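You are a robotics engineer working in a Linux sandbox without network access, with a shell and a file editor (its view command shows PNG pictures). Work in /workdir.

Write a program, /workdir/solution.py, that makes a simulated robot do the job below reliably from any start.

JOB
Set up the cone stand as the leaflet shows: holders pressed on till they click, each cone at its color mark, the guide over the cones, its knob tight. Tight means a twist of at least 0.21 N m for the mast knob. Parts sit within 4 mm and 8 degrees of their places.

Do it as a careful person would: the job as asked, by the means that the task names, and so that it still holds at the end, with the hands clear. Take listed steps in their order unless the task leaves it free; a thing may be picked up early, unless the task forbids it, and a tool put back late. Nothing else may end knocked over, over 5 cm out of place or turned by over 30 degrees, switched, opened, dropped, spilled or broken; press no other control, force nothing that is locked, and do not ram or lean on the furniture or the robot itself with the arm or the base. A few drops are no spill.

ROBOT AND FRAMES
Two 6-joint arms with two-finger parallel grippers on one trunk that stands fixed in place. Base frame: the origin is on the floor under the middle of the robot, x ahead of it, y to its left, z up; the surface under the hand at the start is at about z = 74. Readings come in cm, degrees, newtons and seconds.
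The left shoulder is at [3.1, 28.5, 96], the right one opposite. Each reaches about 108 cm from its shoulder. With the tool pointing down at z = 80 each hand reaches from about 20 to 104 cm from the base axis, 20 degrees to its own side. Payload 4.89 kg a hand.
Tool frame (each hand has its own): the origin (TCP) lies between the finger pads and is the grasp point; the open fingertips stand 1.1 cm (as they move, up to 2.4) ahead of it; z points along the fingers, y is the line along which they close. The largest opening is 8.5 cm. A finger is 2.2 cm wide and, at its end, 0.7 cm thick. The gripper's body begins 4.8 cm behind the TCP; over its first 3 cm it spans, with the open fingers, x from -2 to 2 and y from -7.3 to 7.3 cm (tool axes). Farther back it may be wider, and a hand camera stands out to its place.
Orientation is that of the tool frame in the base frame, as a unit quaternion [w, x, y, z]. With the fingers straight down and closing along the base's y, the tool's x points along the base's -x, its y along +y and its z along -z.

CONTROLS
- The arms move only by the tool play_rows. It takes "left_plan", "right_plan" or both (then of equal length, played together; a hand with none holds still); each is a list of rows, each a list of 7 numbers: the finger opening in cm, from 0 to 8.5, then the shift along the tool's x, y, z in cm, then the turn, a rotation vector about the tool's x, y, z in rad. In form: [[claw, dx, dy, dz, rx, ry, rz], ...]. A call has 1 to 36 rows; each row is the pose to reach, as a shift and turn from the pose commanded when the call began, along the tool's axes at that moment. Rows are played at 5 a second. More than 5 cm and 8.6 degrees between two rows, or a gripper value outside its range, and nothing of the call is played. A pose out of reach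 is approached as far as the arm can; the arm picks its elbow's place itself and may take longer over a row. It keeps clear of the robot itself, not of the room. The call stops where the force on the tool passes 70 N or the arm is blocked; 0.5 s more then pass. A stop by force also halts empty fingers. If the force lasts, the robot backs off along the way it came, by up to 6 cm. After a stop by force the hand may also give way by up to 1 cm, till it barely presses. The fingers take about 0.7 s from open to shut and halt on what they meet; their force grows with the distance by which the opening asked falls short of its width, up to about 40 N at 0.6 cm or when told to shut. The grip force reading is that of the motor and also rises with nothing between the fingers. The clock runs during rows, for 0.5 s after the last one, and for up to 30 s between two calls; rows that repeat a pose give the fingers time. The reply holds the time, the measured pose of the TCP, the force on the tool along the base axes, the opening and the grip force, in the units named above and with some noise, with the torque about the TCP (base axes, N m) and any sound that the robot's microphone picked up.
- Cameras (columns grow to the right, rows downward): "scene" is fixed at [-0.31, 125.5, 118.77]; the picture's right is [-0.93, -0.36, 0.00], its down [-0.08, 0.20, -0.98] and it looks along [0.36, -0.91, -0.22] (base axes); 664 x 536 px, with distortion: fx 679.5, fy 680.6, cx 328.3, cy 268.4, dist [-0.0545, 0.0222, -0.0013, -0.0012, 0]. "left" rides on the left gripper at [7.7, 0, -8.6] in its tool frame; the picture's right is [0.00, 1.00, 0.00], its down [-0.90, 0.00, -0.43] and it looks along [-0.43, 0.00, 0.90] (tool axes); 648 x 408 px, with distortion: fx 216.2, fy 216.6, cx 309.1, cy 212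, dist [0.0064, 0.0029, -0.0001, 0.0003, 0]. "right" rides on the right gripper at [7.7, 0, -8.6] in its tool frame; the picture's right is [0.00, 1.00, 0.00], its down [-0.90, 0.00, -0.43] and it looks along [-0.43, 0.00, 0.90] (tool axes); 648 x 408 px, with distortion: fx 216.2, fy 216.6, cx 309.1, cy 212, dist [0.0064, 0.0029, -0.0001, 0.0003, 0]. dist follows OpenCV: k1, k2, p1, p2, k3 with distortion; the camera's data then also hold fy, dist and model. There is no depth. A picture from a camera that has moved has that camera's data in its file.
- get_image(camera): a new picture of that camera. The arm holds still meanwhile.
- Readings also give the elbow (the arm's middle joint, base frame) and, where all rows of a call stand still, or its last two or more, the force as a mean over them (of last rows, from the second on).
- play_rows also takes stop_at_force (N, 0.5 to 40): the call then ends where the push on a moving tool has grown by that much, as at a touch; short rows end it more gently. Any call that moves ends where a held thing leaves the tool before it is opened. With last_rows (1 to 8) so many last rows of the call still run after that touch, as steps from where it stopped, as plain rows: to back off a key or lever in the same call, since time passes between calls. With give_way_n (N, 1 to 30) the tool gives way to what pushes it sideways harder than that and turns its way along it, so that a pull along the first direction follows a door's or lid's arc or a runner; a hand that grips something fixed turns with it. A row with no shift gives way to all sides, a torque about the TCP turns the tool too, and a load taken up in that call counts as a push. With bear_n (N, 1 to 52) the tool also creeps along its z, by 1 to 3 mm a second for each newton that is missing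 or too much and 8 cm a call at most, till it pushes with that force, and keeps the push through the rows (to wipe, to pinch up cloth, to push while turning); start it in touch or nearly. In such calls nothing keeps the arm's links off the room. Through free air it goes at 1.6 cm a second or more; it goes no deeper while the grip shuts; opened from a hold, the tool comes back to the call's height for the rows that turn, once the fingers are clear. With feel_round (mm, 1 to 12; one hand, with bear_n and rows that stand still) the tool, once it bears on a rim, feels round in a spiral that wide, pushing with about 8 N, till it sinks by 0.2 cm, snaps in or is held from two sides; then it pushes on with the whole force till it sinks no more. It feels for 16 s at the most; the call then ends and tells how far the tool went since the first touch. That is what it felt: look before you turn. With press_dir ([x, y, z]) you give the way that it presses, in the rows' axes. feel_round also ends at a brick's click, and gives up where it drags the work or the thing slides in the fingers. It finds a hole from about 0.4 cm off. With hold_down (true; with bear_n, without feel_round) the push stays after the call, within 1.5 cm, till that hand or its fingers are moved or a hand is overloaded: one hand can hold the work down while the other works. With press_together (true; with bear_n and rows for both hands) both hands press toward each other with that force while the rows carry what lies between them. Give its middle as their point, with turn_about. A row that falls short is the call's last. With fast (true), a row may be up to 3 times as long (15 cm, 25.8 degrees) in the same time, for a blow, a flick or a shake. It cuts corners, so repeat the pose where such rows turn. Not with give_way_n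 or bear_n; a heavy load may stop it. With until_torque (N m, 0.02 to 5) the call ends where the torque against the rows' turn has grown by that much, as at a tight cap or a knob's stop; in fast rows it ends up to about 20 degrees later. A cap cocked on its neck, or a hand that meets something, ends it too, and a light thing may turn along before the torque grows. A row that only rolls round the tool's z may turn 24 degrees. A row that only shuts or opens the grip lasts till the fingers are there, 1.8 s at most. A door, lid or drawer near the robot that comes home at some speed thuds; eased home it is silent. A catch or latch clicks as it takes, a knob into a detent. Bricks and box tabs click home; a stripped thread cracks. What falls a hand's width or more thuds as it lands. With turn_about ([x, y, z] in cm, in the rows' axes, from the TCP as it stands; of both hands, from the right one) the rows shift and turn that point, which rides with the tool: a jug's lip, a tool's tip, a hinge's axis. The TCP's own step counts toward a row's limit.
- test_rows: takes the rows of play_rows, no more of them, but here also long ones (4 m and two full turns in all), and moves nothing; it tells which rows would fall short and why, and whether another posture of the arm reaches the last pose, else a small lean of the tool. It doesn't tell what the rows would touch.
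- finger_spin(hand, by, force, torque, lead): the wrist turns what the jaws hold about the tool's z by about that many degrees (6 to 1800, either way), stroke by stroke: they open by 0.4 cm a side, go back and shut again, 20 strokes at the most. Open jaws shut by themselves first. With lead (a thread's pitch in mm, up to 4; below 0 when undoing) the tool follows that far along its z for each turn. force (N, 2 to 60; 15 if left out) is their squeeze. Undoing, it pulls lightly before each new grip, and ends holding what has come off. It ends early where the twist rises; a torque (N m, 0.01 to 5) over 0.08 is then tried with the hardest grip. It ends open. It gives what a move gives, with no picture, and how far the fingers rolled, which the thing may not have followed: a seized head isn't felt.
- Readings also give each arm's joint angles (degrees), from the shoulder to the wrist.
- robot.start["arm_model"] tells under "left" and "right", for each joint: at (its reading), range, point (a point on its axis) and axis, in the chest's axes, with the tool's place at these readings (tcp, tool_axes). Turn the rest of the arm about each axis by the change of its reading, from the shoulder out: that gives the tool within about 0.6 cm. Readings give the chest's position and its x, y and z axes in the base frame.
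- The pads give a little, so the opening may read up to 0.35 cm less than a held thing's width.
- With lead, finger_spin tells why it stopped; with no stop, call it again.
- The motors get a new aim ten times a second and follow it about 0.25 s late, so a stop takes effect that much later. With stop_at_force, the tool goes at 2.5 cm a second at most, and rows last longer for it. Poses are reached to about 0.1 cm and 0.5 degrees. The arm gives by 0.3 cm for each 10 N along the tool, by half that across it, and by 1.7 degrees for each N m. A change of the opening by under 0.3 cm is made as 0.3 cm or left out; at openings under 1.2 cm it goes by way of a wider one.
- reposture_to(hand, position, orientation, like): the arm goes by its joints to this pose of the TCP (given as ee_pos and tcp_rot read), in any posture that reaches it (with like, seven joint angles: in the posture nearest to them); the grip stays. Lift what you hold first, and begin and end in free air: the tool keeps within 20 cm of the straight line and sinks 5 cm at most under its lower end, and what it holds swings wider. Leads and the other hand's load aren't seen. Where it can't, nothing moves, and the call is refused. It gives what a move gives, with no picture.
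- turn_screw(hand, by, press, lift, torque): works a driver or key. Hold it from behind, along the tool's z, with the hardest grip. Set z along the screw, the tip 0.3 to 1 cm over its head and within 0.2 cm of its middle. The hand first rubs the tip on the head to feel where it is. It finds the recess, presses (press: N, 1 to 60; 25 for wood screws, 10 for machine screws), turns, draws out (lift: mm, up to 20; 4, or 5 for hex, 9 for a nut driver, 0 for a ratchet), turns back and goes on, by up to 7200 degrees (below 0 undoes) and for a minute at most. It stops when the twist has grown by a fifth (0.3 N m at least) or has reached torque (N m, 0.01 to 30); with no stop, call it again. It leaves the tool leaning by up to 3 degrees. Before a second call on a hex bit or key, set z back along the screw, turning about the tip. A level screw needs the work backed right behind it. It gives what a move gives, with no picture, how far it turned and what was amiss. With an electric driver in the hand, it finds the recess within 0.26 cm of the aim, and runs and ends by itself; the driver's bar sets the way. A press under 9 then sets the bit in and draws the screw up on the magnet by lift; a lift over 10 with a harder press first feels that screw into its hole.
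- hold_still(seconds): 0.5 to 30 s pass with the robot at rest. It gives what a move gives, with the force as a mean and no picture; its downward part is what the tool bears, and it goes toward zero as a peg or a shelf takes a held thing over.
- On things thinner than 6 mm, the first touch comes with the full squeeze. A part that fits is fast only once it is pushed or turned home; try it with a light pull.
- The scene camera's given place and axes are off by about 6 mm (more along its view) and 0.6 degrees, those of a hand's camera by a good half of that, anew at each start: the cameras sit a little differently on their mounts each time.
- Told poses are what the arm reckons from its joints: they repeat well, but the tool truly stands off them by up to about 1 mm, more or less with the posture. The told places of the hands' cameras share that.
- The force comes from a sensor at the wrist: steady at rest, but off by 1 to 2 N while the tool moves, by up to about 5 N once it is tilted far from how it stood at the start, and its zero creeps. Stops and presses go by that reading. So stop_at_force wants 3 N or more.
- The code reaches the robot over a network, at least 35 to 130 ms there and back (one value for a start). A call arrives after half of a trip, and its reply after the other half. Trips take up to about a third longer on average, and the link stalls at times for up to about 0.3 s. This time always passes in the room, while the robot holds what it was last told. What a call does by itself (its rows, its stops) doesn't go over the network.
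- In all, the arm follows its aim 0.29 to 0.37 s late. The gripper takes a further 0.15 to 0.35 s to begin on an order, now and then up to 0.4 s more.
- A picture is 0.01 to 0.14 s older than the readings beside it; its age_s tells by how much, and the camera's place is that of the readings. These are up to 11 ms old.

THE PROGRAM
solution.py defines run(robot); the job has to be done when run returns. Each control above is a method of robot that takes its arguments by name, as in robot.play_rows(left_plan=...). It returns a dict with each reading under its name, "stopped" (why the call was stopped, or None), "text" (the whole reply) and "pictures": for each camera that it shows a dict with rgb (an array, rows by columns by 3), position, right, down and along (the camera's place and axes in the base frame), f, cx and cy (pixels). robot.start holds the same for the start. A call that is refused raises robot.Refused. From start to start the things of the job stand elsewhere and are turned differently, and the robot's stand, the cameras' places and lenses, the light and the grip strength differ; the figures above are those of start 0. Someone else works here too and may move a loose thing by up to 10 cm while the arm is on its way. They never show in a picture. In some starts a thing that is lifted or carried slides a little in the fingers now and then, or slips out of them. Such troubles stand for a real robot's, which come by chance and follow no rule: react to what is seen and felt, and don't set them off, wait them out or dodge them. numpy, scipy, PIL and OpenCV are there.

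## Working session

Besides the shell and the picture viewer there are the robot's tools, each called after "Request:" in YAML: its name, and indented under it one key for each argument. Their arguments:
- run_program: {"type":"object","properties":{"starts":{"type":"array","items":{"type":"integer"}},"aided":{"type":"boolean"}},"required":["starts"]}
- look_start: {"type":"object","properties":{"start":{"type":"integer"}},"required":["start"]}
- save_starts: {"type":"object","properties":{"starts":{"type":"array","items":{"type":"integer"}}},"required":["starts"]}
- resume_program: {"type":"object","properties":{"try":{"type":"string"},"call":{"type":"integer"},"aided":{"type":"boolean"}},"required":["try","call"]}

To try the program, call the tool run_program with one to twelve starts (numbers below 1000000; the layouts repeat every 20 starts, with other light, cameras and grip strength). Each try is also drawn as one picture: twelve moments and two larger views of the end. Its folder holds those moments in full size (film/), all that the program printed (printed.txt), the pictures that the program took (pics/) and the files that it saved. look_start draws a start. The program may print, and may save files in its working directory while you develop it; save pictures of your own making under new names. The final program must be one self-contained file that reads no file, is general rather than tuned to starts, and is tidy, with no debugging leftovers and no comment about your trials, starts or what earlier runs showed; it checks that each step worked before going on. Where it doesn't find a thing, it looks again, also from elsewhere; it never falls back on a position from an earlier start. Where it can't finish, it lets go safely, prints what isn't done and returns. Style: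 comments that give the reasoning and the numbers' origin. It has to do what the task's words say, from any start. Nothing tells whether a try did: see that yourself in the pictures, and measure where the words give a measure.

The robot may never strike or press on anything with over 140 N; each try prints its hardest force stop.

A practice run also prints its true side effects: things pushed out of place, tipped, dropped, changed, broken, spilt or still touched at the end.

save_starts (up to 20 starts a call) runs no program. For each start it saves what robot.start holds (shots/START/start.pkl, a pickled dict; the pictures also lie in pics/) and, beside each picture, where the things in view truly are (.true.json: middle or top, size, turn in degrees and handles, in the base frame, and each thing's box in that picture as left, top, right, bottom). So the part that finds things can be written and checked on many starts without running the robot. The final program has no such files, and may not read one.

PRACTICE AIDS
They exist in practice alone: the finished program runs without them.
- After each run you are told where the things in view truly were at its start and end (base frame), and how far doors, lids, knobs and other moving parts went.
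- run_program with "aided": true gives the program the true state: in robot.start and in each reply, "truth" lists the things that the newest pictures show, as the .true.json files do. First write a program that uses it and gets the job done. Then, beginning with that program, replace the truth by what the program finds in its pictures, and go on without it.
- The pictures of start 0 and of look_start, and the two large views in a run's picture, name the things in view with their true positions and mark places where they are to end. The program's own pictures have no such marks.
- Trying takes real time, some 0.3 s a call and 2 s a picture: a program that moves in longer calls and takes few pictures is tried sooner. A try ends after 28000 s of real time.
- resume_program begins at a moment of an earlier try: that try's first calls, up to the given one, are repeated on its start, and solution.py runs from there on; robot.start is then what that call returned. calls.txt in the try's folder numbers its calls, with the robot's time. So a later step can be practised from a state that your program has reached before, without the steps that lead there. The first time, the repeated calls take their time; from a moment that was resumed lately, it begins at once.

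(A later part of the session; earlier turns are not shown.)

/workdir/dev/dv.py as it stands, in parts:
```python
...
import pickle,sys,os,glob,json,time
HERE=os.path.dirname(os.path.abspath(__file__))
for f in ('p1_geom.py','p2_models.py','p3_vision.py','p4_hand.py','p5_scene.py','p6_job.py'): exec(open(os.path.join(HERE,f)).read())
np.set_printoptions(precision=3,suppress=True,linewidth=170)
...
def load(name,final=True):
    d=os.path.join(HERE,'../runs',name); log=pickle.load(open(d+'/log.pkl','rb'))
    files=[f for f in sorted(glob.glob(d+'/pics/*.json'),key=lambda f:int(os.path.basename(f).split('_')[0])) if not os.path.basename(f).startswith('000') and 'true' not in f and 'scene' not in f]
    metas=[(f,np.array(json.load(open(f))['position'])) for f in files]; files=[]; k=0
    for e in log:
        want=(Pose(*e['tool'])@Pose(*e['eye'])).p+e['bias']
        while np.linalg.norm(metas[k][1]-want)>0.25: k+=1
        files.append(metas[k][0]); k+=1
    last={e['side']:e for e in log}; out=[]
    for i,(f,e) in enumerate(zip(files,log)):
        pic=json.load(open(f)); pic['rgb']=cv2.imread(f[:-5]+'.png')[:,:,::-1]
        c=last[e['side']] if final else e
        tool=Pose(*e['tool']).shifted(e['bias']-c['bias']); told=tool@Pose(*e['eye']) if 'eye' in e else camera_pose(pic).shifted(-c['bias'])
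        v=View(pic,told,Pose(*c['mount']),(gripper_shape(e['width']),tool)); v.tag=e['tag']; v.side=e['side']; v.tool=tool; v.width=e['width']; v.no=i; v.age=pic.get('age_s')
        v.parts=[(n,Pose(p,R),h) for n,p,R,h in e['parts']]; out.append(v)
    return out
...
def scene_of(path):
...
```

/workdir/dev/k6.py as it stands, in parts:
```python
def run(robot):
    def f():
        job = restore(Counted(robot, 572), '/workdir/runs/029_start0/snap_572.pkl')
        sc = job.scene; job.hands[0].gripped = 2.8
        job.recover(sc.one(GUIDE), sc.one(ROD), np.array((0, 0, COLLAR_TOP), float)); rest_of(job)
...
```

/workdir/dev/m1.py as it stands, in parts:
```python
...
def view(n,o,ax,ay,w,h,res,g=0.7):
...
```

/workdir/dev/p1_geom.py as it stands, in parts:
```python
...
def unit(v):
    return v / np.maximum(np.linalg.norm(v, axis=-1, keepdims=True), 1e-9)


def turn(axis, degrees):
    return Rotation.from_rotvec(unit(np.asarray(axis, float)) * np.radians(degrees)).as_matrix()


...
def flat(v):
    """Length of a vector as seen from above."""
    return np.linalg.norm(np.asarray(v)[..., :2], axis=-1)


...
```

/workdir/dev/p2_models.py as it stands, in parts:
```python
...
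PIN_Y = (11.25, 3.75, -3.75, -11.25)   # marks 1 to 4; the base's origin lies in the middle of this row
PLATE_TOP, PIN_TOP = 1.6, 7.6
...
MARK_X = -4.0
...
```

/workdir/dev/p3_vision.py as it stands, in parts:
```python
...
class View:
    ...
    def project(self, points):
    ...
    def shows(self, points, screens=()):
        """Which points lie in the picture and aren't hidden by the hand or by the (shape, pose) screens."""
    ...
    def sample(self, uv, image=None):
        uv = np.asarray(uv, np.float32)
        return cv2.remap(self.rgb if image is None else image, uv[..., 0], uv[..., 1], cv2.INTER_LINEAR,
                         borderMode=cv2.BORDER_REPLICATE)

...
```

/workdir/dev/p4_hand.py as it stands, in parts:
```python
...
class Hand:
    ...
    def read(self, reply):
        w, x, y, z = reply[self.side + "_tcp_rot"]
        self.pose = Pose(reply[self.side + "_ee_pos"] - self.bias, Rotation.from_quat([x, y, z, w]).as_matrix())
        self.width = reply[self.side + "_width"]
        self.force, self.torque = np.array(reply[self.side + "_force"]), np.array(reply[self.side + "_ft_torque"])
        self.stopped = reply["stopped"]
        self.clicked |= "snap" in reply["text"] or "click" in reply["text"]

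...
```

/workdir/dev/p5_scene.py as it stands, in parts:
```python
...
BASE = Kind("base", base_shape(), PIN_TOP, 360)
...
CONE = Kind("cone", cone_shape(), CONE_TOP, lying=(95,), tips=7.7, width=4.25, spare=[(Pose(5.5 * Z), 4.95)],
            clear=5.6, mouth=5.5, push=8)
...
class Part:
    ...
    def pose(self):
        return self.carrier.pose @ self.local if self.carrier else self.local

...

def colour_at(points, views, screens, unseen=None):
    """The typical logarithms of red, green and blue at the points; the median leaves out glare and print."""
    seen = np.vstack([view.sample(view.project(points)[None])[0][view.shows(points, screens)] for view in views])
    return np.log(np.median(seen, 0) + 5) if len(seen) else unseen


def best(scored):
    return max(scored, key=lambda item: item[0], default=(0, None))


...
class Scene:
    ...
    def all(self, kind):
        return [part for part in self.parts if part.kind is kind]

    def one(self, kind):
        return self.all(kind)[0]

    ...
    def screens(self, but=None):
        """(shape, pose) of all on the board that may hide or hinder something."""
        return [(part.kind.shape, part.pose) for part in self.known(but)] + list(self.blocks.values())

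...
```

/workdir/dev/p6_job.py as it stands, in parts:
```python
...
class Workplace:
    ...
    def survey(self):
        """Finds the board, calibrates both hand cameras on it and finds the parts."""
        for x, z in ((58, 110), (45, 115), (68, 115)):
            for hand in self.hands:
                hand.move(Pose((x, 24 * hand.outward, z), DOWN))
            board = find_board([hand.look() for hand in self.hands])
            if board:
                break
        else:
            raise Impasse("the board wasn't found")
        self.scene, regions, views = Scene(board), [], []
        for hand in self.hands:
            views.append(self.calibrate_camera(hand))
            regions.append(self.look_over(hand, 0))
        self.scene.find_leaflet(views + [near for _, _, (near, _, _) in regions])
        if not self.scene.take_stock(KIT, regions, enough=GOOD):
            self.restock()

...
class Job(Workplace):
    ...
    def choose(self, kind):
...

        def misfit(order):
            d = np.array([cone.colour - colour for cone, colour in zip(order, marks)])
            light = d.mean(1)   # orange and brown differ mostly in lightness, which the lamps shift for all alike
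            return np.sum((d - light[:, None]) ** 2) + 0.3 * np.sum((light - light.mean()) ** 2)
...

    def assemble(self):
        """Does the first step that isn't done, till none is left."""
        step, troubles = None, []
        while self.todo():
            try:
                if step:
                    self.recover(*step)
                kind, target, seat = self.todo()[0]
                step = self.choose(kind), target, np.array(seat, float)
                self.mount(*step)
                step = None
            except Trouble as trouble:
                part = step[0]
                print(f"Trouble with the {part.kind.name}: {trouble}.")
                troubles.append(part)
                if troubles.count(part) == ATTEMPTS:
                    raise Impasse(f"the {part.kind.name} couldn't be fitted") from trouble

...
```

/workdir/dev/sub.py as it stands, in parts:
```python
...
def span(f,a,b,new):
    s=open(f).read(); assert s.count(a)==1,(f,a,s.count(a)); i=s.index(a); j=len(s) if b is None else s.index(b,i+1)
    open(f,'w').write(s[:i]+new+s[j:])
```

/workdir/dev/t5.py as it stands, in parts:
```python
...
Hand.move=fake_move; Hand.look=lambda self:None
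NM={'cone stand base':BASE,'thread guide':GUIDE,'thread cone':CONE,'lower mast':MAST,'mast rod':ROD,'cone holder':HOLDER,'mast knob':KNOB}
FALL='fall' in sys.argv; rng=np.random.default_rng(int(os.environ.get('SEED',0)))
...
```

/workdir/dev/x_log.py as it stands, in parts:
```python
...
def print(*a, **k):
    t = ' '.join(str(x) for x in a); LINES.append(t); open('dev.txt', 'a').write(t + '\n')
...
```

```bash
cd /workdir/dev; cat > /tmp/c2.py <<'E'
exec(open('/workdir/dev/dv.py').read().replace("os.path.dirname(os.path.abspath(__file__))","'/workdir/dev'"))
out={}
for d in sorted(glob.glob('/workdir/runs/03[3-8]_*')):
    name=os.path.basename(d)
    try:
        log=pickle.load(open(d+'/log.pkl','rb'))
        if log[0]['tag']!='survey<run': continue
        vs=load(name)
    except Exception as e: print(name,'skip',e); continue
    snaps=sorted(glob.glob(d+'/snap_*.pkl'),key=lambda f:int(f.split('_')[-1][:-4]))
    if not snaps: continue
    sc=scene_of(os.path.relpath(snaps[0],'/workdir/runs'))
    n=[i for i,v in enumerate(vs) if 'look_over' in v.tag][:6]
    if len(n)<6: continue
    truth=None
    for i in n:
        t=log[i].get('truth') or []; t=t['things'] if isinstance(t,dict) else t
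        c=[th['centre'] for th in t if th['name']=='thread cone']
        if len(c)==4: truth=c
    if truth is None: print(name,'no truth'); continue
    cones=[min(sc.all(CONE),key=lambda p:flat(p.middle-np.array(c))) for c in truth]
    side=0 if cones[0].pose.p[1]>0 else 3
    rec=dict(cones=[],marks=[])
    for p in cones:
        views=[vs[i] for i in (n[:3] if p.pose.p[1]>0 else n[3:])]
        normals=np.array([turn(Z,a)@unit(np.array([1,0,0.095])) for a in range(0,360,20) for z in (4,6,8)])@p.pose.R.T
        pts=p.pose@np.array([turn(Z,a)@(3.05-0.095*z,0,z) for a in range(0,360,20) for z in (4,6,8)])
        rows=[]
        for k,v in enumerate(views):
            ok=v.shows(pts,sc.screens()); face=(unit(v.camera.p-pts)*normals).sum(1)
            rows.append(np.c_[v.sample(v.project(pts)[None])[0],face,np.full(len(pts),k)][ok])
        rec['cones'].append(np.vstack(rows))
    base=sc.one(BASE).pose
    patch=np.array([(MARK_X+x,y,PLATE_TOP) for x in (-0.3,0,0.3) for y in (-1.5,-1.2,-0.9,0.9,1.2,1.5)])
    for y in PIN_Y:
        pts=base@(patch+y*Y); rows=[]
        for k in list(range(n[0]-5,n[0]))+list(range(n[3]-5,n[3])):
            v=vs[k]; ok=v.shows(pts)
            rows.append(np.c_[v.sample(v.project(pts)[None])[0],np.full(len(pts),k>n[0]),np.full(len(pts),k)][ok])
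        rec['marks'].append(np.vstack(rows))
    out[name]=rec
pickle.dump(out,open('/tmp/colours.pkl','wb')); print(len(out))
E
time python3 /tmp/c2.py
```

```text
36
real	1m46.899s
user	1m35.657s
sys	0m6.983s
```

```bash
cat > /tmp/c3.py <<'E'
import pickle,itertools,numpy as np
np.set_printoptions(precision=2,suppress=True,linewidth=200)
D=pickle.load(open('/tmp/colours.pkl','rb'))
def vivid(s,q=50):
    c=s[:,:3]-s[:,:3].mean(1,keepdims=True); n=np.linalg.norm(c,axis=1)
    return np.median(c[n>=np.percentile(n,q)],0)
for name,r in D.items():
    C=np.array([vivid(s) for s in r['cones']]); M=np.array([vivid(s[s[:,3]==1]) for s in r['marks']]); M0=np.array([vivid(s[s[:,3]==0]) for s in r['marks']])
    n=lambda A: np.linalg.norm(A,axis=1)
    costs=sorted((np.sum((C[list(o)]-M)**2),o) for o in itertools.permutations(range(4)))
    print(name[4:], 'cone',np.round(n(C)),'ratio',round(n(C)[0]/n(C)[3],2),'mark',np.round(n(M)),round(n(M)[0]/n(M)[3],2),round(n(M0)[0]/n(M0)[3],2),costs[0][1],np.round(costs[1][0]-costs[0][0]), [len(s) for s in r['cones']])
E
python3 /tmp/c3.py
```

```text
start15 cone [64. 14. 23. 23.] ratio 2.85 mark [134.  48.  68.  60.] 2.25 2.15 (0, 1, 2, 3) 4916.0 [97, 98, 100, 100]
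start17 cone [75. 19. 42. 24.] ratio 3.09 mark [116.  44.  59.  48.] 2.4 2.39 (0, 1, 2, 3) 5901.0 [99, 99, 93, 104]
start3 cone [53. 22. 36. 12.] ratio 4.5 mark [122.  62.  85.  55.] 2.23 2.19 (0, 1, 2, 3) 5561.0 [101, 100, 96, 103]
start9 cone [60. 22. 38. 20.] ratio 3.07 mark [114.  56.  73.  57.] 2.0 1.82 (0, 1, 2, 3) 4570.0 [86, 99, 95, 98]
start17 cone [75. 20. 42. 26.] ratio 2.93 mark [118.  45.  60.  49.] 2.4 2.41 (0, 1, 2, 3) 6241.0 [99, 99, 94, 103]
start9 cone [59. 21. 37. 20.] ratio 2.94 mark [112.  57.  73.  56.] 1.99 1.78 (0, 1, 2, 3) 4277.0 [87, 99, 95, 97]
start15 cone [63. 14. 24. 22.] ratio 2.84 mark [132.  48.  73.  62.] 2.13 2.1 (0, 1, 2, 3) 5317.0 [97, 98, 101, 99]
start16 cone [37. 10. 24. 16.] ratio 2.29 mark [127.  35.  76.  57.] 2.24 1.98 (0, 1, 2, 3) 2941.0 [103, 102, 87, 101]
start18 cone [104.  21.  34.  40.] ratio 2.6 mark [124.  47.  67.  55.] 2.24 2.33 (0, 1, 2, 3) 7519.0 [96, 95, 100, 100]
start9 cone [60. 21. 38. 20.] ratio 3.01 mark [114.  56.  70.  58.] 1.96 1.8 (0, 1, 2, 3) 4439.0 [85, 100, 95, 98]
start26 cone [54. 16. 31. 20.] ratio 2.77 mark [138.  47.  70.  62.] 2.21 2.02 (0, 1, 2, 3) 5131.0 [98, 98, 93, 102]
start27 cone [56. 20. 32. 20.] ratio 2.82 mark [123.  48.  68.  53.] 2.32 2.3 (0, 1, 2, 3) 5070.0 [97, 99, 100, 102]
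start29 cone [93. 14. 33. 24.] ratio 3.8 mark [ 88.  67. 112.  62.] 1.43 1.82 (0, 1, 2, 3) 2901.0 [86, 97, 94, 99]
start30 cone [70. 19. 28. 25.] ratio 2.76 mark [118.  60.  88.  61.] 1.95 1.93 (0, 1, 2, 3) 4973.0 [97, 102, 99, 103]
start31 cone [55. 15. 35. 18.] ratio 3.12 mark [123.  43.  67.  60.] 2.05 2.11 (0, 1, 2, 3) 4644.0 [99, 100, 96, 101]
start32 cone [47. 16. 29. 15.] ratio 3.12 mark [114.  45.  65.  47.] 2.44 2.23 (0, 1, 2, 3) 4288.0 [91, 102, 96, 100]
start33 cone [55. 15. 28. 18.] ratio 3.11 mark [119.  51.  74.  51.] 2.35 2.27 (0, 1, 2, 3) 5047.0 [96, 104, 96, 102]
start34 cone [44. 17. 27. 11.] ratio 3.97 mark [117.  57.  80.  51.] 2.3 2.29 (0, 1, 2, 3) 4326.0 [89, 101, 96, 105]
start35 cone [71. 12. 23. 26.] ratio 2.67 mark [120.  60.  83.  67.] 1.79 1.62 (0, 1, 2, 3) 4551.0 [100, 101, 102, 101]
start37 cone [69. 17. 40. 39.] ratio 1.8 mark [136.  45.  58.  43.] 3.16 3.2 (0, 1, 2, 3) 5696.0 [99, 99, 85, 103]
start39 cone [57. 16. 31. 15.] ratio 3.89 mark [125.  53.  77.  56.] 2.22 2.17 (0, 1, 2, 3) 5235.0 [96, 107, 95, 108]
start27 cone [56. 20. 32. 20.] ratio 2.8 mark [123.  47.  65.  52.] 2.37 2.33 (0, 1, 2, 3) 5056.0 [97, 99, 100, 102]
start28 cone [67. 24. 41. 18.] ratio 3.64 mark [124.  50.  77.  55.] 2.27 2.23 (0, 1, 2, 3) 6596.0 [93, 109, 99, 102]
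start31 cone [59. 16. 35. 17.] ratio 3.54 mark [125.  47.  69.  59.] 2.13 2.19 (0, 1, 2, 3) 4825.0 [99, 100, 96, 99]
start40 cone [41. 19. 29. 10.] ratio 4.3 mark [112.  56.  79.  43.] 2.6 2.32 (0, 1, 2, 3) 4147.0 [99, 100, 100, 102]
start41 cone [57. 14. 27. 19.] ratio 3.03 mark [131.  40.  65.  62.] 2.11 1.81 (0, 1, 2, 3) 4406.0 [97, 98, 100, 101]
start42 cone [69. 17. 31. 27.] ratio 2.56 mark [129.  46.  84.  65.] 1.98 2.42 (0, 1, 2, 3) 5329.0 [94, 103, 96, 99]
start43 cone [70. 16. 32. 28.] ratio 2.47 mark [105.  54.  80.  62.] 1.68 1.75 (0, 1, 2, 3) 3360.0 [98, 100, 99, 103]
start44 cone [63. 22. 35. 14.] ratio 4.39 mark [129.  51.  66.  51.] 2.52 2.26 (0, 1, 2, 3) 5784.0 [99, 101, 96, 105]
start45 cone [95. 14. 29. 22.] ratio 4.27 mark [112.  39.  67.  47.] 2.38 2.31 (0, 1, 2, 3) 4479.0 [90, 100, 96, 105]
start46 cone [42. 14. 26. 15.] ratio 2.88 mark [135.  48.  83.  63.] 2.14 2.1 (0, 1, 2, 3) 3876.0 [100, 97, 94, 101]
start47 cone [78. 21. 33. 36.] ratio 2.19 mark [125.  59.  81.  63.] 1.97 1.84 (0, 1, 2, 3) 5058.0 [97, 100, 100, 101]
start48 cone [62. 20. 31. 14.] ratio 4.39 mark [126.  62.  91.  54.] 2.34 2.16 (0, 1, 2, 3) 5847.0 [93, 105, 98, 99]
start49 cone [45. 16. 30. 14.] ratio 3.27 mark [127.  51.  83.  54.] 2.33 2.17 (0, 1, 2, 3) 4445.0 [85, 98, 95, 102]
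start50 cone [73. 15. 23. 30.] ratio 2.46 mark [133.  54.  86.  65.] 2.06 2.17 (0, 1, 2, 3) 5832.0 [99, 100, 100, 101]
start51 cone [60. 15. 29. 18.] ratio 3.3 mark [118.  60.  74.  46.] 2.55 2.27 (0, 1, 2, 3) 5342.0 [99, 100, 98, 100]
```

```bash
cat > /tmp/c3.py <<'E'
import pickle,itertools,numpy as np
np.set_printoptions(precision=2,suppress=True,linewidth=200)
D=pickle.load(open('/tmp/colours.pkl','rb'))
def vivid(s,q=50):
    c=s[:,:3]-s[:,:3].mean(1,keepdims=True); n=np.linalg.norm(c,axis=1)
    return np.median(c[n>=np.percentile(n,q)],0)
n=lambda A: np.linalg.norm(A,axis=1)
for face,q in ((-1,50),(-1,75),(-1,85),(0.1,0),(0.1,50),(0.25,0),(0.25,50)):
    A=[];B=[];cnt=[]
    for name,r in D.items():
        ss=[s[s[:,3]>face] for s in r['cones']]; cnt.append(min(map(len,ss)))
        if not cnt[-1]: continue
        C=np.array([vivid(s,q) for s in ss]); M=np.array([vivid(s[s[:,3]==1],q) for s in r['marks']])
        A.append(n(C)); B.append(n(M))
    A=np.array(A);B=np.array(B)
    print(face,q,'min',A.min(0),'med',np.median(A,0),'max',A.max(0),'ratio',np.sort(A[:,0]/A[:,3])[:3],'marks',np.sort(B[:,0]/B[:,3])[:3],min(cnt))
E
python3 /tmp/c3.py
```

```text
-1 50 min [37.45  9.84 22.87  9.61] med [60.36 16.6  30.99 19.77] max [103.56  23.97  42.26  39.85] ratio [1.8  2.19 2.29] marks [1.43 1.68 1.79] 85
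-1 75 min [44.34 11.63 25.57 12.17] med [69.   18.88 35.41 23.11] max [113.81  31.18  48.59  48.53] ratio [1.87 2.21 2.33] marks [1.42 1.54 1.77] 85
-1 85 min [46.43 12.44 27.95 14.46] med [75.19 21.86 37.84 25.85] max [119.51  33.84  51.32  54.2 ] ratio [1.72 2.14 2.2 ] marks [1.42 1.52 1.76] 85
0.1 0 min [33.44  7.73 19.64  8.46] med [53.65 14.93 27.29 17.36] max [94.32 22.4  36.82 35.58] ratio [1.95 2.28 2.37] marks [1.49 1.67 1.92] 53
0.1 50 min [43.24 11.12 23.51 11.39] med [64.21 18.12 32.92 21.08] max [108.43  28.73  44.1   45.35] ratio [1.7  2.16 2.34] marks [1.43 1.68 1.79] 53
0.25 0 min [38.2  10.32 22.1  11.17] med [57.81 17.38 29.88 20.35] max [100.4   27.16  41.23  46.16] ratio [1.46 1.73 2.13] marks [1.49 1.67 1.92] 21
0.25 50 min [45.83 12.24 24.81 13.32] med [67.74 20.38 35.11 24.08] max [111.5   33.75  48.18  55.03] ratio [1.53 1.97 2.03] marks [1.43 1.68 1.79] 21
```

```bash
cat > /tmp/c4.py <<'E'
import pickle,glob,os,numpy as np
for d in sorted(glob.glob('/workdir/runs/03[3-8]_*')):
    snaps=sorted(glob.glob(d+'/snap_*.pkl'),key=lambda f:int(f.split('_')[-1][:-4])); prev={}
    for s in snaps:
        st=pickle.load(open(s,'rb'))
        for i,p in enumerate(st['parts']):
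            if p['kind']=='cone' and p['colour'] is not None:
                c=np.exp(p['colour'])-5
                if i in prev and np.abs(prev[i]-c).max()>0.1:
                    f=lambda c: round(float(np.linalg.norm(c-c.mean())))
                    print(os.path.basename(d),i,np.round(prev[i]),np.round(c),f(prev[i]),f(c),'up',round(p['local'][1][2,2],2))
                prev[i]=c
E
python3 /tmp/c4.py
```

```text
033_start15 3 [63. 56. 72.] [69. 62. 78.] 11 12 up 1.0
033_start15 4 [88. 76. 66.] [87. 70. 55.] 16 22 up 1.0
033_start17 3 [80. 73. 95.] [66. 63. 80.] 16 13 up 1.0
033_start3 4 [140.  94.  65.] [108.  79.  55.] 54 37 up 1.0
033_start9 3 [ 86.  74. 103.] [114. 102. 144.] 20 31 up -0.1
034_start17 3 [79. 71. 95.] [72. 71. 88.] 17 13 up 1.0
034_start17 4 [98. 87. 74.] [90. 77. 63.] 18 19 up 1.0
034_start17 4 [90. 77. 63.] [78. 68. 54.] 19 17 up 1.0
034_start9 4 [92. 79. 70.] [89. 76. 66.] 16 17 up 1.0
035_start15 3 [44. 73. 69.] [43. 66. 63.] 23 17 up 1.0
035_start16 3 [44. 40. 51.] [43. 37. 49.] 8 8 up 1.0
035_start18 3 [81. 72. 94.] [111.  82. 132.] 15 36 up 0.22
035_start9 4 [93. 80. 71.] [80. 69. 59.] 16 15 up 1.0
036_start33 5 [111.  79.  51.] [103.  78.  53.] 42 35 up 1.0
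037_start28 4 [86. 78. 68.] [93. 82. 66.] 13 19 up 1.0
038_start48 5 [127.  89.  58.] [113.  92.  65.] 49 34 up -0.09
```

```bash
cd /workdir/dev; cp -r /workdir/dev /workdir/dev_bak5; cat sub.py; python3 - <<'E'
from sub import *
span('p5_scene.py','def colour_at(','def best(','''def colour_at(points, views, screens, unseen=None):
    """The colour at the points less its grey, which glare adds to; of the more vivid half, which leaves out print and shade."""
    seen = np.vstack([view.sample(view.project(points)[None])[0][view.shows(points, screens)] for view in views])
    seen -= seen.mean(1, keepdims=True)
    return np.median(seen[np.argsort(np.sum(seen ** 2, 1))[len(seen) // 2:]], 0) if len(seen) else unseen


''')
span('p6_job.py','''
        def misfit(order):''','''    def assemble(''','''
        def likeness(order):   # orange and brown have much the same hue, but orange is twice as vivid
            return sum(cone.colour @ colour for cone, colour in zip(order, marks))
        print("   colours", np.round(sorted(-likeness(o) for o in itertools.permutations(parts))[:2]))  # DEV
        return max(itertools.permutations(parts), key=likeness)[0]

''')
E
grep -n "def colour_at" -A10 p5_scene.py; grep -n "def choose" -A16 p6_job.py; cd ../runs/038_start48; grep -v "^   \(track\|measure\|ends\|truth\)" dev.txt | sed -n 22,130p | cut -c1-190
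```

```text
def sub(f,*pairs):
    s=open(f).read()
    for a,b in zip(pairs[::2],pairs[1::2]):
        assert s.count(a)==1,(f,a,s.count(a)); s=s.replace(a,b)
    open(f,'w').write(s)
def span(f,a,b,new):
    s=open(f).read(); assert s.count(a)==1,(f,a,s.count(a)); i=s.index(a); j=len(s) if b is None else s.index(b,i+1)
    open(f,'w').write(s[:i]+new+s[j:])
148:def colour_at(points, views, screens, unseen=None):
149-    """The colour at the points less its grey, which glare adds to; of the more vivid half, which leaves out print and shade."""
150-    seen = np.vstack([view.sample(view.project(points)[None])[0][view.shows(points, screens)] for view in views])
151-    seen -= seen.mean(1, keepdims=True)
152-    return np.median(seen[np.argsort(np.sum(seen ** 2, 1))[len(seen) // 2:]], 0) if len(seen) else unseen
153-
154-
155-def best(scored):
156-    return max(scored, key=lambda item: item[0], default=(0, None))
157-
158-
657:    def choose(self, kind):
658-        """The loose part for the next step: the nearest, or the cone that the best pairing of colours gives its mark."""
659-        parts = self.scene.loose(kind)
660-        if kind is not CONE:
661-            return min(parts, key=lambda part: flat(part.middle - self.scene.one(BASE).middle))
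662-        marks = [self.marks[PIN_Y.index(holder.seat.p[1])] for kind, holder, _ in self.todo() if kind is CONE]
663-
664-        def likeness(order):   # orange and brown have much the same hue, but orange is twice as vivid
665-            return sum(cone.colour @ colour for cone, colour in zip(order, marks))
666-        print("   colours", np.round(sorted(-likeness(o) for o in itertools.permutations(parts))[:2]))  # DEV
667-        return max(itertools.permutations(parts), key=likeness)[0]
668-
669-    def assemble(self):
670-        """Does the first step that isn't done, till none is left."""
671-        step, troubles = None, []
672-        while self.todo():
673-            try:
SNAP mount holder call 67 cpu 92
MOUNT holder [ 60.449 -21.357  74.851]
   plan 0.51 False
   pick holder right heading -1 lean 10 tool tilt 10
   grip holder [0.74 0.74 0.31 0.22 0.18] pad [ 0.016  0.002 -0.001] foot [ 0.017  0.005 -0.001] rot [-0.049  0.026  0.045] w 3.08 24
   peck 0 sunk 0.98 off [0.019 0.005] [-1.9  1.9  0.8] None
   HEARD 88 heard: snap
   press 28 left [ 0.013  0.042 -0.023] [-8.9 -3.  28.6] True
SNAP mount holder call 94 cpu 95
MOUNT holder [ 43.722 -22.609  74.857]
   plan 0.19 False
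   pick holder right heading -1 lean 0 tool tilt 0
   grip holder [0.2  0.05 0.09 0.21 0.16] pad [0.077 0.003 0.874] foot [0.006 0.002 0.871] rot [ 0.034 -1.722  0.008] w 2.75 30
Trouble with the holder: it has swung in the fingers.
SNAP free_hands  call 112 cpu 96
   grip holder [0.22 0.16 0.1  0.23 0.23] pad [ 0.192 -0.003  1.147] foot [ 0.14  -0.     1.146] rot [-0.058 -1.252 -0.004] w 2.75 31
   take_stock ['holder'] False 78 s
   unfound holder [([39.6, -23.4, 77.0], 22), ([46.4, -31.6, 77.1], 0), ([63.2, -33.5, 77.1], 0), ([61.8, 15.1, 78.8], 0)]
   stock holder 3 0.65 [ 40.396 -23.462  74.901] 179 21 [0.4  0.43 0.43 0.39 0.45 0.47 0.48 0.49 0.4  0.45 0.53 0.43 0.43 0.46 0.43 0.41 0.41 0.39 0.33 0.58 0.41 0.37 0.42 0.34 0.35 0.48 0.3
   take_stock ['holder'] True 131 s
SNAP mount holder call 160 cpu 313
MOUNT holder [ 40.396 -23.462  74.901]
   plan 0.71 False
   pick holder right heading -1 lean 10 tool tilt 12
Trouble with the holder: stopped in row 6 (right hand): the held thing left the tool.
SNAP free_hands  call 182 cpu 316
   stock holder 0 0.77 [ 45.053 -18.942  74.868] -1 0 [0.77] 51
   take_stock ['holder'] True 6 s
SNAP mount holder call 202 cpu 324
MOUNT holder [ 45.053 -18.942  74.868]
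   plan 0.25 False
   pick holder right heading 14 lean 0 tool tilt 0
   grip holder [0.7  0.71 0.36 0.29 0.19] pad [-0.06   0.002  0.095] foot [0.034 0.013 0.095] rot [-0.259  2.205  0.046] w 3.25 56
   peck 0 sunk 0.97 off [-0.013  0.046] [ 0.4 -0.3  0. ] None
   HEARD 223 heard: snap
   press 28 left [ 0.015  0.064 -0.147] [-3.6 -3.5 27.4] True
SNAP mount holder call 231 cpu 325
MOUNT holder [ 63.167 -33.475  74.84 ]
   plan 0.33 False
   pick holder right heading 29 lean 0 tool tilt 0
   grip holder [0.7  0.69 0.37 0.21 0.2 ] pad [ 0.015  0.006 -0.   ] foot [ 0.016  0.013 -0.001] rot [-0.166  0.027 -0.005] w 3.25 62
   peck 0 sunk 1.02 off [0.066 0.042] [-0.5 -0.5 -0.2] None
   HEARD 253 heard: snap
   press 28 left [ 0.046  0.025 -0.074] [-6.9 -4.1 26.8] True
SNAP mount holder call 259 cpu 327
MOUNT holder [ 46.364 -31.62   74.848]
   plan 0.19 False
   pick holder right heading -1 lean 0 tool tilt 0
   grip holder [0.72 0.68 0.45 0.27 0.25] pad [0.009 0.007 0.   ] foot [0.01  0.001 0.   ] rot [ 0.133  0.018 -0.024] w 3.25 68
   peck 0 sunk 1.03 off [0.036 0.034] [-1.1  0.7  0.9] None
   HEARD 280 heard: snap
   press 28 left [-0.004  0.053 -0.065] [-8.5 -2.1 28.6] True
   colours [0.526 0.841]
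SNAP mount cone call 286 cpu 329
MOUNT cone [63.238 41.604 74.85 ]
   plan 0.01 False
   pick cone left heading -1 lean 0 tool tilt 0
   HEARD 302 heard: thud
Trouble with the cone: stopped in row 14 (left hand): the held thing left the tool.
SNAP free_hands  call 302 cpu 330
   on seat 0.16 [-0.411 -0.241  0.006]
   stock cone 3 0.59 [61.901 22.204 77.615] 72 95 [0.59 0.57 0.42 0.42 0.39 0.43 0.41 0.36 0.4  0.51 0.47 0.35] 81
   take_stock ['cone'] True 262 s
   colours [0.648 0.868]
SNAP mount cone call 337 cpu 598
MOUNT cone [61.901 22.204 77.615]
   plan inf None
Trouble with the cone: there is no free grip on it.
SNAP free_hands  call 349 cpu 654
   colours [0.648 0.868]
SNAP mount cone call 367 cpu 656
MOUNT cone [62.032 22.412 77.559]
   plan inf None
Trouble with the cone: there is no free grip on it.
SNAP free_hands  call 379 cpu 714
   colours [0.648 0.868]
SNAP mount cone call 397 cpu 716
MOUNT cone [62.054 22.422 77.595]
   plan inf None
Trouble with the cone: there is no free grip on it.
SNAP free_hands  call 409 cpu 766
   colours [0.648 0.868]
SNAP mount cone call 427 cpu 769
MOUNT cone [62.07  22.427 77.584]
   plan inf None
Trouble with the cone: there is no free grip on it.
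SNAP free_hands  call 439 cpu 819
   colours [0.648 0.868]
SNAP mount cone call 457 cpu 821
MOUNT cone [62.065 22.407 77.629]
   plan inf None
Trouble with the cone: there is no free grip on it.
SNAP free_hands  call 470 cpu 877
   colours [0.648 0.868]
SNAP mount cone call 488 cpu 879
MOUNT cone [62.054 22.416 77.58 ]
   plan inf None
Trouble with the cone: there is no free grip on it.
SNAP free_hands  call 501 cpu 924
   colours [0.648 0.868]
SNAP mount cone call 519 cpu 926
MOUNT cone [62.076 22.439 77.616]
   plan inf None
Trouble with the cone: there is no free grip on it.
SNAP free_hands  call 532 cpu 971
   colours [0.648 0.868]
SNAP mount cone call 550 cpu 973
MOUNT cone [62.055 22.431 77.589]
   plan inf None
```

View /workdir/runs/038_start48/film.png

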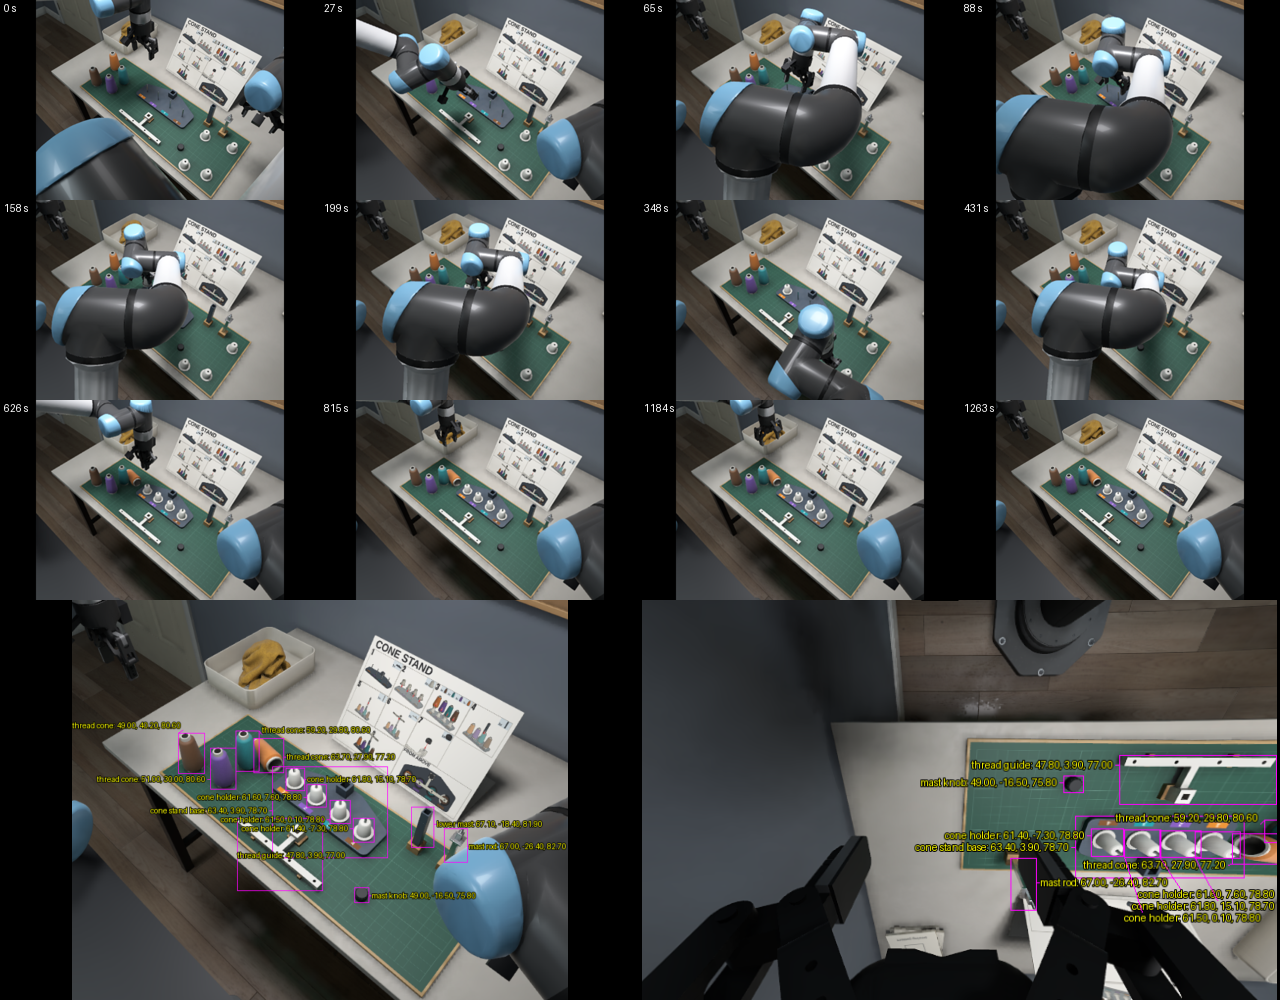

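```bash
cd /workdir/runs; for d in 03[0-2]_* 03[6-8]_*; do n=$(grep -c "^Trouble" $d/dev.txt 2>/dev/null); if [ "$n" != "0" ] && [ -n "$n" ]; then echo "$d: $(grep "^Trouble" $d/dev.txt | sed 's/Trouble with the //; s/stopped in row [0-9]* (\(left\|right\) hand): //' | uniq -c | tr -s ' ' | tr '\n' '|' | cut -c1-330) => $(tail -1 $d/dev.txt | cut -c1-40)"; fi; done; ls | sed 's/_.*//' | uniq -c | tr '\n' ' '; cat ../dev/t5.py; cat /tmp/w.py /tmp/g2.py
```

```text
031_start36:  1 knob: it lies otherwise than it seemed from afar.| => The stand is set up.
032_start22:  1 rod: no free way for the left hand.| => The stand is set up.
032_start24:  1 cone: the held thing left the tool.| => The stand is set up.
032_start38:  1 holder: it was gone when the hand got there.| => The stand is set up.
036_start27:  3 holder: the arm was blocked (forearm on something outside).| 3 holder: the arm was blocked.| 1 holder: the arm was blocked (forearm on something outside).| 3 holder: the arm was blocked.| => Not in place: guide, cone, cone, cone, c
036_start29:  1 knob: it lies otherwise than it seemed from afar.| => The stand is set up.
036_start31:  1 holder: the held thing left the tool.| 1 holder: it was gone when the hand got there.| 1 holder: it isn't where it was.| 4 holder: the arm was blocked.| 2 holder: the arm was blocked (forearm on something outside).| 1 holder: the arm was blocked.| 1 holder: the arm was blocked (forearm on something outside).| => Not in place: guide, cone, cone, cone, c
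036_start33:  1 cone: the held thing left the tool.| => The stand is set up.
036_start35:  1 knob: the held thing left the tool.| 1 knob: it was gone when the hand got there.| => The stand is set up.
037_start27:  1 holder: it was gone when the hand got there.| 1 mast: the held thing left the tool.| => The stand is set up.
037_start28:  1 cone: the held thing left the tool.| 1 guide: it doesn't go in.| => The stand is set up.
037_start31:  2 holder: the held thing left the tool.| 1 holder: it was gone when the hand got there.| => The stand is set up.
038_start41:  1 holder: it was gone when the hand got there.| => The stand is set up.
038_start42:  1 holder: the held thing left the tool.| => The stand is set up.
038_start43:  1 holder: it was gone when the hand got there.| => The stand is set up.
038_start47:  1 holder: it was gone when the hand got there.| 1 rod: the rod doesn't go home.| 1 rod: the right hand fell short.| 1 knob: the held thing left the tool.| => The stand is set up.
038_start48:  1 holder: it has swung in the fingers.| 1 holder: the held thing left the tool.| 1 cone: the held thing left the tool.| 9 cone: there is no free grip on it.| => Not in place: guide, cone, cone, cone, c
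038_start51:  1 holder: it was gone when the hand got there.| => The stand is set up.
      1 002       1 003       1 004       1 005       1 006       1 007       1 008       1 009       3 010       3 011       1 012       1 013       1 014       1 015       1 016       1 017       1 018       1 019       1 020       6 021       1 022       1 023       8 024       4 025       6 026       6 027       1 029       1 030       1 031       6 032       4 033       2 034       4 035      12 036       3 037      12 038 # offline planning over all layouts; "fall" puts each part down at random first
exec(open('dv.py').read())
import io,contextlib
class FakeRobot:
    def __init__(s,d): s.start=d
def truth(s):
    th={}
    for c in ['scene','left','right']:
        for t in json.load(open(f'../shots/{s}/pics/000_{c}.true.json'))['things']: th[(t['name'],tuple(t['centre']))]=t
    return list(th.values())
def fake_move(self,goal,step=3.5): self.pose=goal; self.width=self.opening if self.opening else self.width; PATH.append(goal)
Hand.move=fake_move; Hand.look=lambda self:None
NM={'cone stand base':BASE,'thread guide':GUIDE,'thread cone':CONE,'lower mast':MAST,'mast rod':ROD,'cone holder':HOLDER,'mast knob':KNOB}
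FALL='fall' in sys.argv; rng=np.random.default_rng(int(os.environ.get('SEED',0)))
for s in [int(a) for a in sys.argv[1:] if a.isdigit()] or range(20):
    d=pickle.load(open(f'../shots/{s}/start.pkl','rb')); T=truth(s); job=Job(FakeRobot(d)); PATH=[]
    for h in job.hands: h.pose=Pose((58,24*h.outward,110),DOWN)
    b=[t for t in T if t['name']=='cone stand board'][0]; sc=job.scene=Scene(Pose((*b['centre'][:2],74.9)))
    sc.room[-1]=LEAFLET,sc.board@Pose((21.5,0,-0.9),turn(Y,27))
    for t in T:
        k=NM.get(t['name'])
        if k:
            p=[p for p in sc.all(k) if p.lost][0]
            p.put(Pose((*t['centre'][:2],74.9+k.rest),turn(Z,t['yaw']+90 if k.period else 0))@Pose(({BASE:-1.75,GUIDE:2.9}.get(k,0),0,0)))
            if k.blocks: sc.blocks[k]=k.blocks,p.pose
    job.look_over(job.hands[1],0); job.look_over(job.hands[1],8); job.look_over(job.hands[1],-8)
    for p in sc.all(HOLDER): job.look_from(job.hands[1],p.pose@(0,-7,15.5))
    if sc.one(KNOB).lost: sc.one(KNOB).put(sc.board@Pose((-8,-20,0)))
    base=sc.one(BASE); out=[]; t0=time.time()
    def pick(part,hand,tool,width):
        kind=part.kind; planned=part.pose@tool; hand.opening=width+2
        job.travel(hand,planned.shifted(-max(kind.top-kind.tips+1.5,4)*planned.up)); hand.move(planned); hand.opening=0; hand.width=width; part.put(part.pose,hand)
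        return f"{hand.side[0].upper()}{180-planned.tilt:.0f}/{heading(planned):.0f}"
    def release(part,hand):
        hand.opening=hand.width=hand.width+1.3; hand.move(hand.pose.shifted(-max(part.kind.top-part.kind.tips+2,4)*hand.pose.up))
    def mount(part,target,seat):
        seat=np.array(seat,float); kind=part.kind; sp=job.seat_pose(part,target,seat); txt=kind.name[0]+':'; t1=time.time()
        fall=FALL and (kind not in (HOLDER,CONE) or rng.random()<.3) and kind.name in os.environ.get('ONLY',kind.name)
        while fall:
            c=part.middle+rng.random()*(sp.p-part.middle)+rng.normal(0,6,3); c[2]=74.9; q=sc.board.inv()@c
            if q[0]<-14: continue
            pose=kind.resting(-170 if kind is GUIDE else rng.choice([0,180]) if kind is KNOB else kind.lying[0],rng.random()*360,0 if q[0]<19 else -.9).shifted(c)
            if gap(pose@kind.shape.hull,sc.screens(part)+sc.room[2:]+[]).min()>0.1: part.put(pose); txt+=f'({q[0]:.0f},{q[1]:.0f},{np.degrees(np.arctan2(*pose.R[1::-1,2 if pose.tilt%180>1 else 0])):.0f},t{pose.tilt:.0f})'; break
        try:
            for _ in range(5):
                cost,*plan=job.plan(part,part.pose,sp,True)
                detour=(part.pose.tilt>40 and kind not in (MAST,ROD) or cost>9) and job.better_rest(part,sp,cost)
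                if not detour: break
                (_,hand,*grip),pose=detour; txt+=pick(part,hand,*grip)
                _,g=job.best_turn(hand,part,pose.shifted(.25*Z),part.local.inv(),hand.width)
                job.travel(hand,(pose@g).shifted(3.5*Z)); hand.move(pose@g); txt+=f'>{180-hand.pose.tilt:.0f}/{heading(hand.pose):.0f}(t{pose.tilt:.0f}) '; part.put(pose); release(part,hand)
            if cost==np.inf: raise Trouble('no grip')
            hand=plan[0]; txt+=pick(part,*plan)
            _,g=job.best_turn(hand,part,sp,part.local.inv(),hand.width,True); goal=sp@g; n=0
            for side in (-4,4,0) if target.kind in (MAST,ROD,GUIDE) else (0,):
                tool=goal.shifted(Z*(kind.clear+1.5)+side*goal.R[:,1])
                if not side or hand.reaches(tool,stretch=0.99) and min(sc.clearance(hand,[tool],hand.width,part,part.local))>1: job.travel(hand,tool); n+=1
            txt+=f'>{180-goal.tilt:.0f}/{heading(goal):.0f}'+(f'v{n}' if target.kind in (MAST,ROD,GUIDE) and n<3 else '')+(f' c{cost:.1f} {time.time()-t1:.0f}s' if fall else '')
            hand.move(goal); part.put(sp,target); release(part,hand)
        except Trouble as t:
            txt+=f' FAIL {t}'; part.put(sp,target)
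            for h in job.hands: h.pose=sc.berth(h.outward)
        if fall or 'FAIL' in txt or not FALL and kind not in (HOLDER,CONE): out.append(txt)
    H=[]
    for y,h in zip(PIN_Y,sorted(sc.all(HOLDER),key=lambda p:flat(p.middle-base.middle))): mount(h,base,(0,y,PLATE_TOP)); H.append(h)
    for c,h in zip(sc.all(CONE),H): mount(c,h,(0,0,FLANGE_TOP))
    m,r,g,k=[sc.one(k) for k in (MAST,ROD,GUIDE,KNOB)]
    mount(m,base,(SOCKET_X,0,PLATE_TOP)); mount(r,m,(0,0,11)); mount(g,r,(0,0,COLLAR_TOP)); mount(k,g,(0,0,HUB_TOP))
    print(s,sc.board.p[:2],' | '.join(out),f'{time.time()-t0:.0f}s',flush=True)
import os; os.chdir('/workdir/dev'); __file__='/workdir/dev/dv.py'
exec(open('dv.py').read())
class FakeRobot:
    def __init__(s,d): s.start=d
def job_of(run,snap):
    st=pickle.load(open(f'../runs/{run}/snap_{snap}.pkl','rb'))
    d=pickle.load(open(f'../shots/{int(run.split("start")[1])%20}/start.pkl','rb')); job=Job(FakeRobot(d)); sc=job.scene=scene_of(f'{run}/snap_{snap}.pkl')
    for h,d in zip(job.hands,st['hands']): h.pose=Pose(*d['pose']); h.width=d['width']; h.opening=d['opening']; h.gripped=d['gripped']
    for p,d in zip(sc.parts,st['parts']):
        if d['carrier'] and d['carrier'][0]=='hand': p.put(p.pose,job.hands[d['carrier'][1]])
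    return job
exec(open('/tmp/w.py').read())
def show(hand,tool): return f'{hand.side} tilt {180-tool.tilt:.0f} head {heading(tool):.0f} at {tool.p}'
for a in sys.argv[1:]:
    run,snap,name=a.split(':'); job=job_of(run,snap); sc=job.scene; t=time.time()
    kind,target,seat=job.todo()[0]; part=min(sc.loose(kind),key=lambda p:-p.pose.tilt); part.lost=False
    seat=job.seat_pose(part,target,np.array(seat,float)); cost,hand,tool,w=job.plan(part,part.squared,seat,True); print(a,'direct',round(cost,2),hand and show(hand,part.squared@tool),w,round(time.time()-t))
    if cost>9 or part.pose.tilt>40:
        d=job.better_rest(part,seat,cost); print('  detour',d and (round(d[0][0],2),show(d[0][1],part.squared@d[0][2]),d[0][3],d[0][2].p,d[1].p,d[1].tilt),round(time.time()-t))
```

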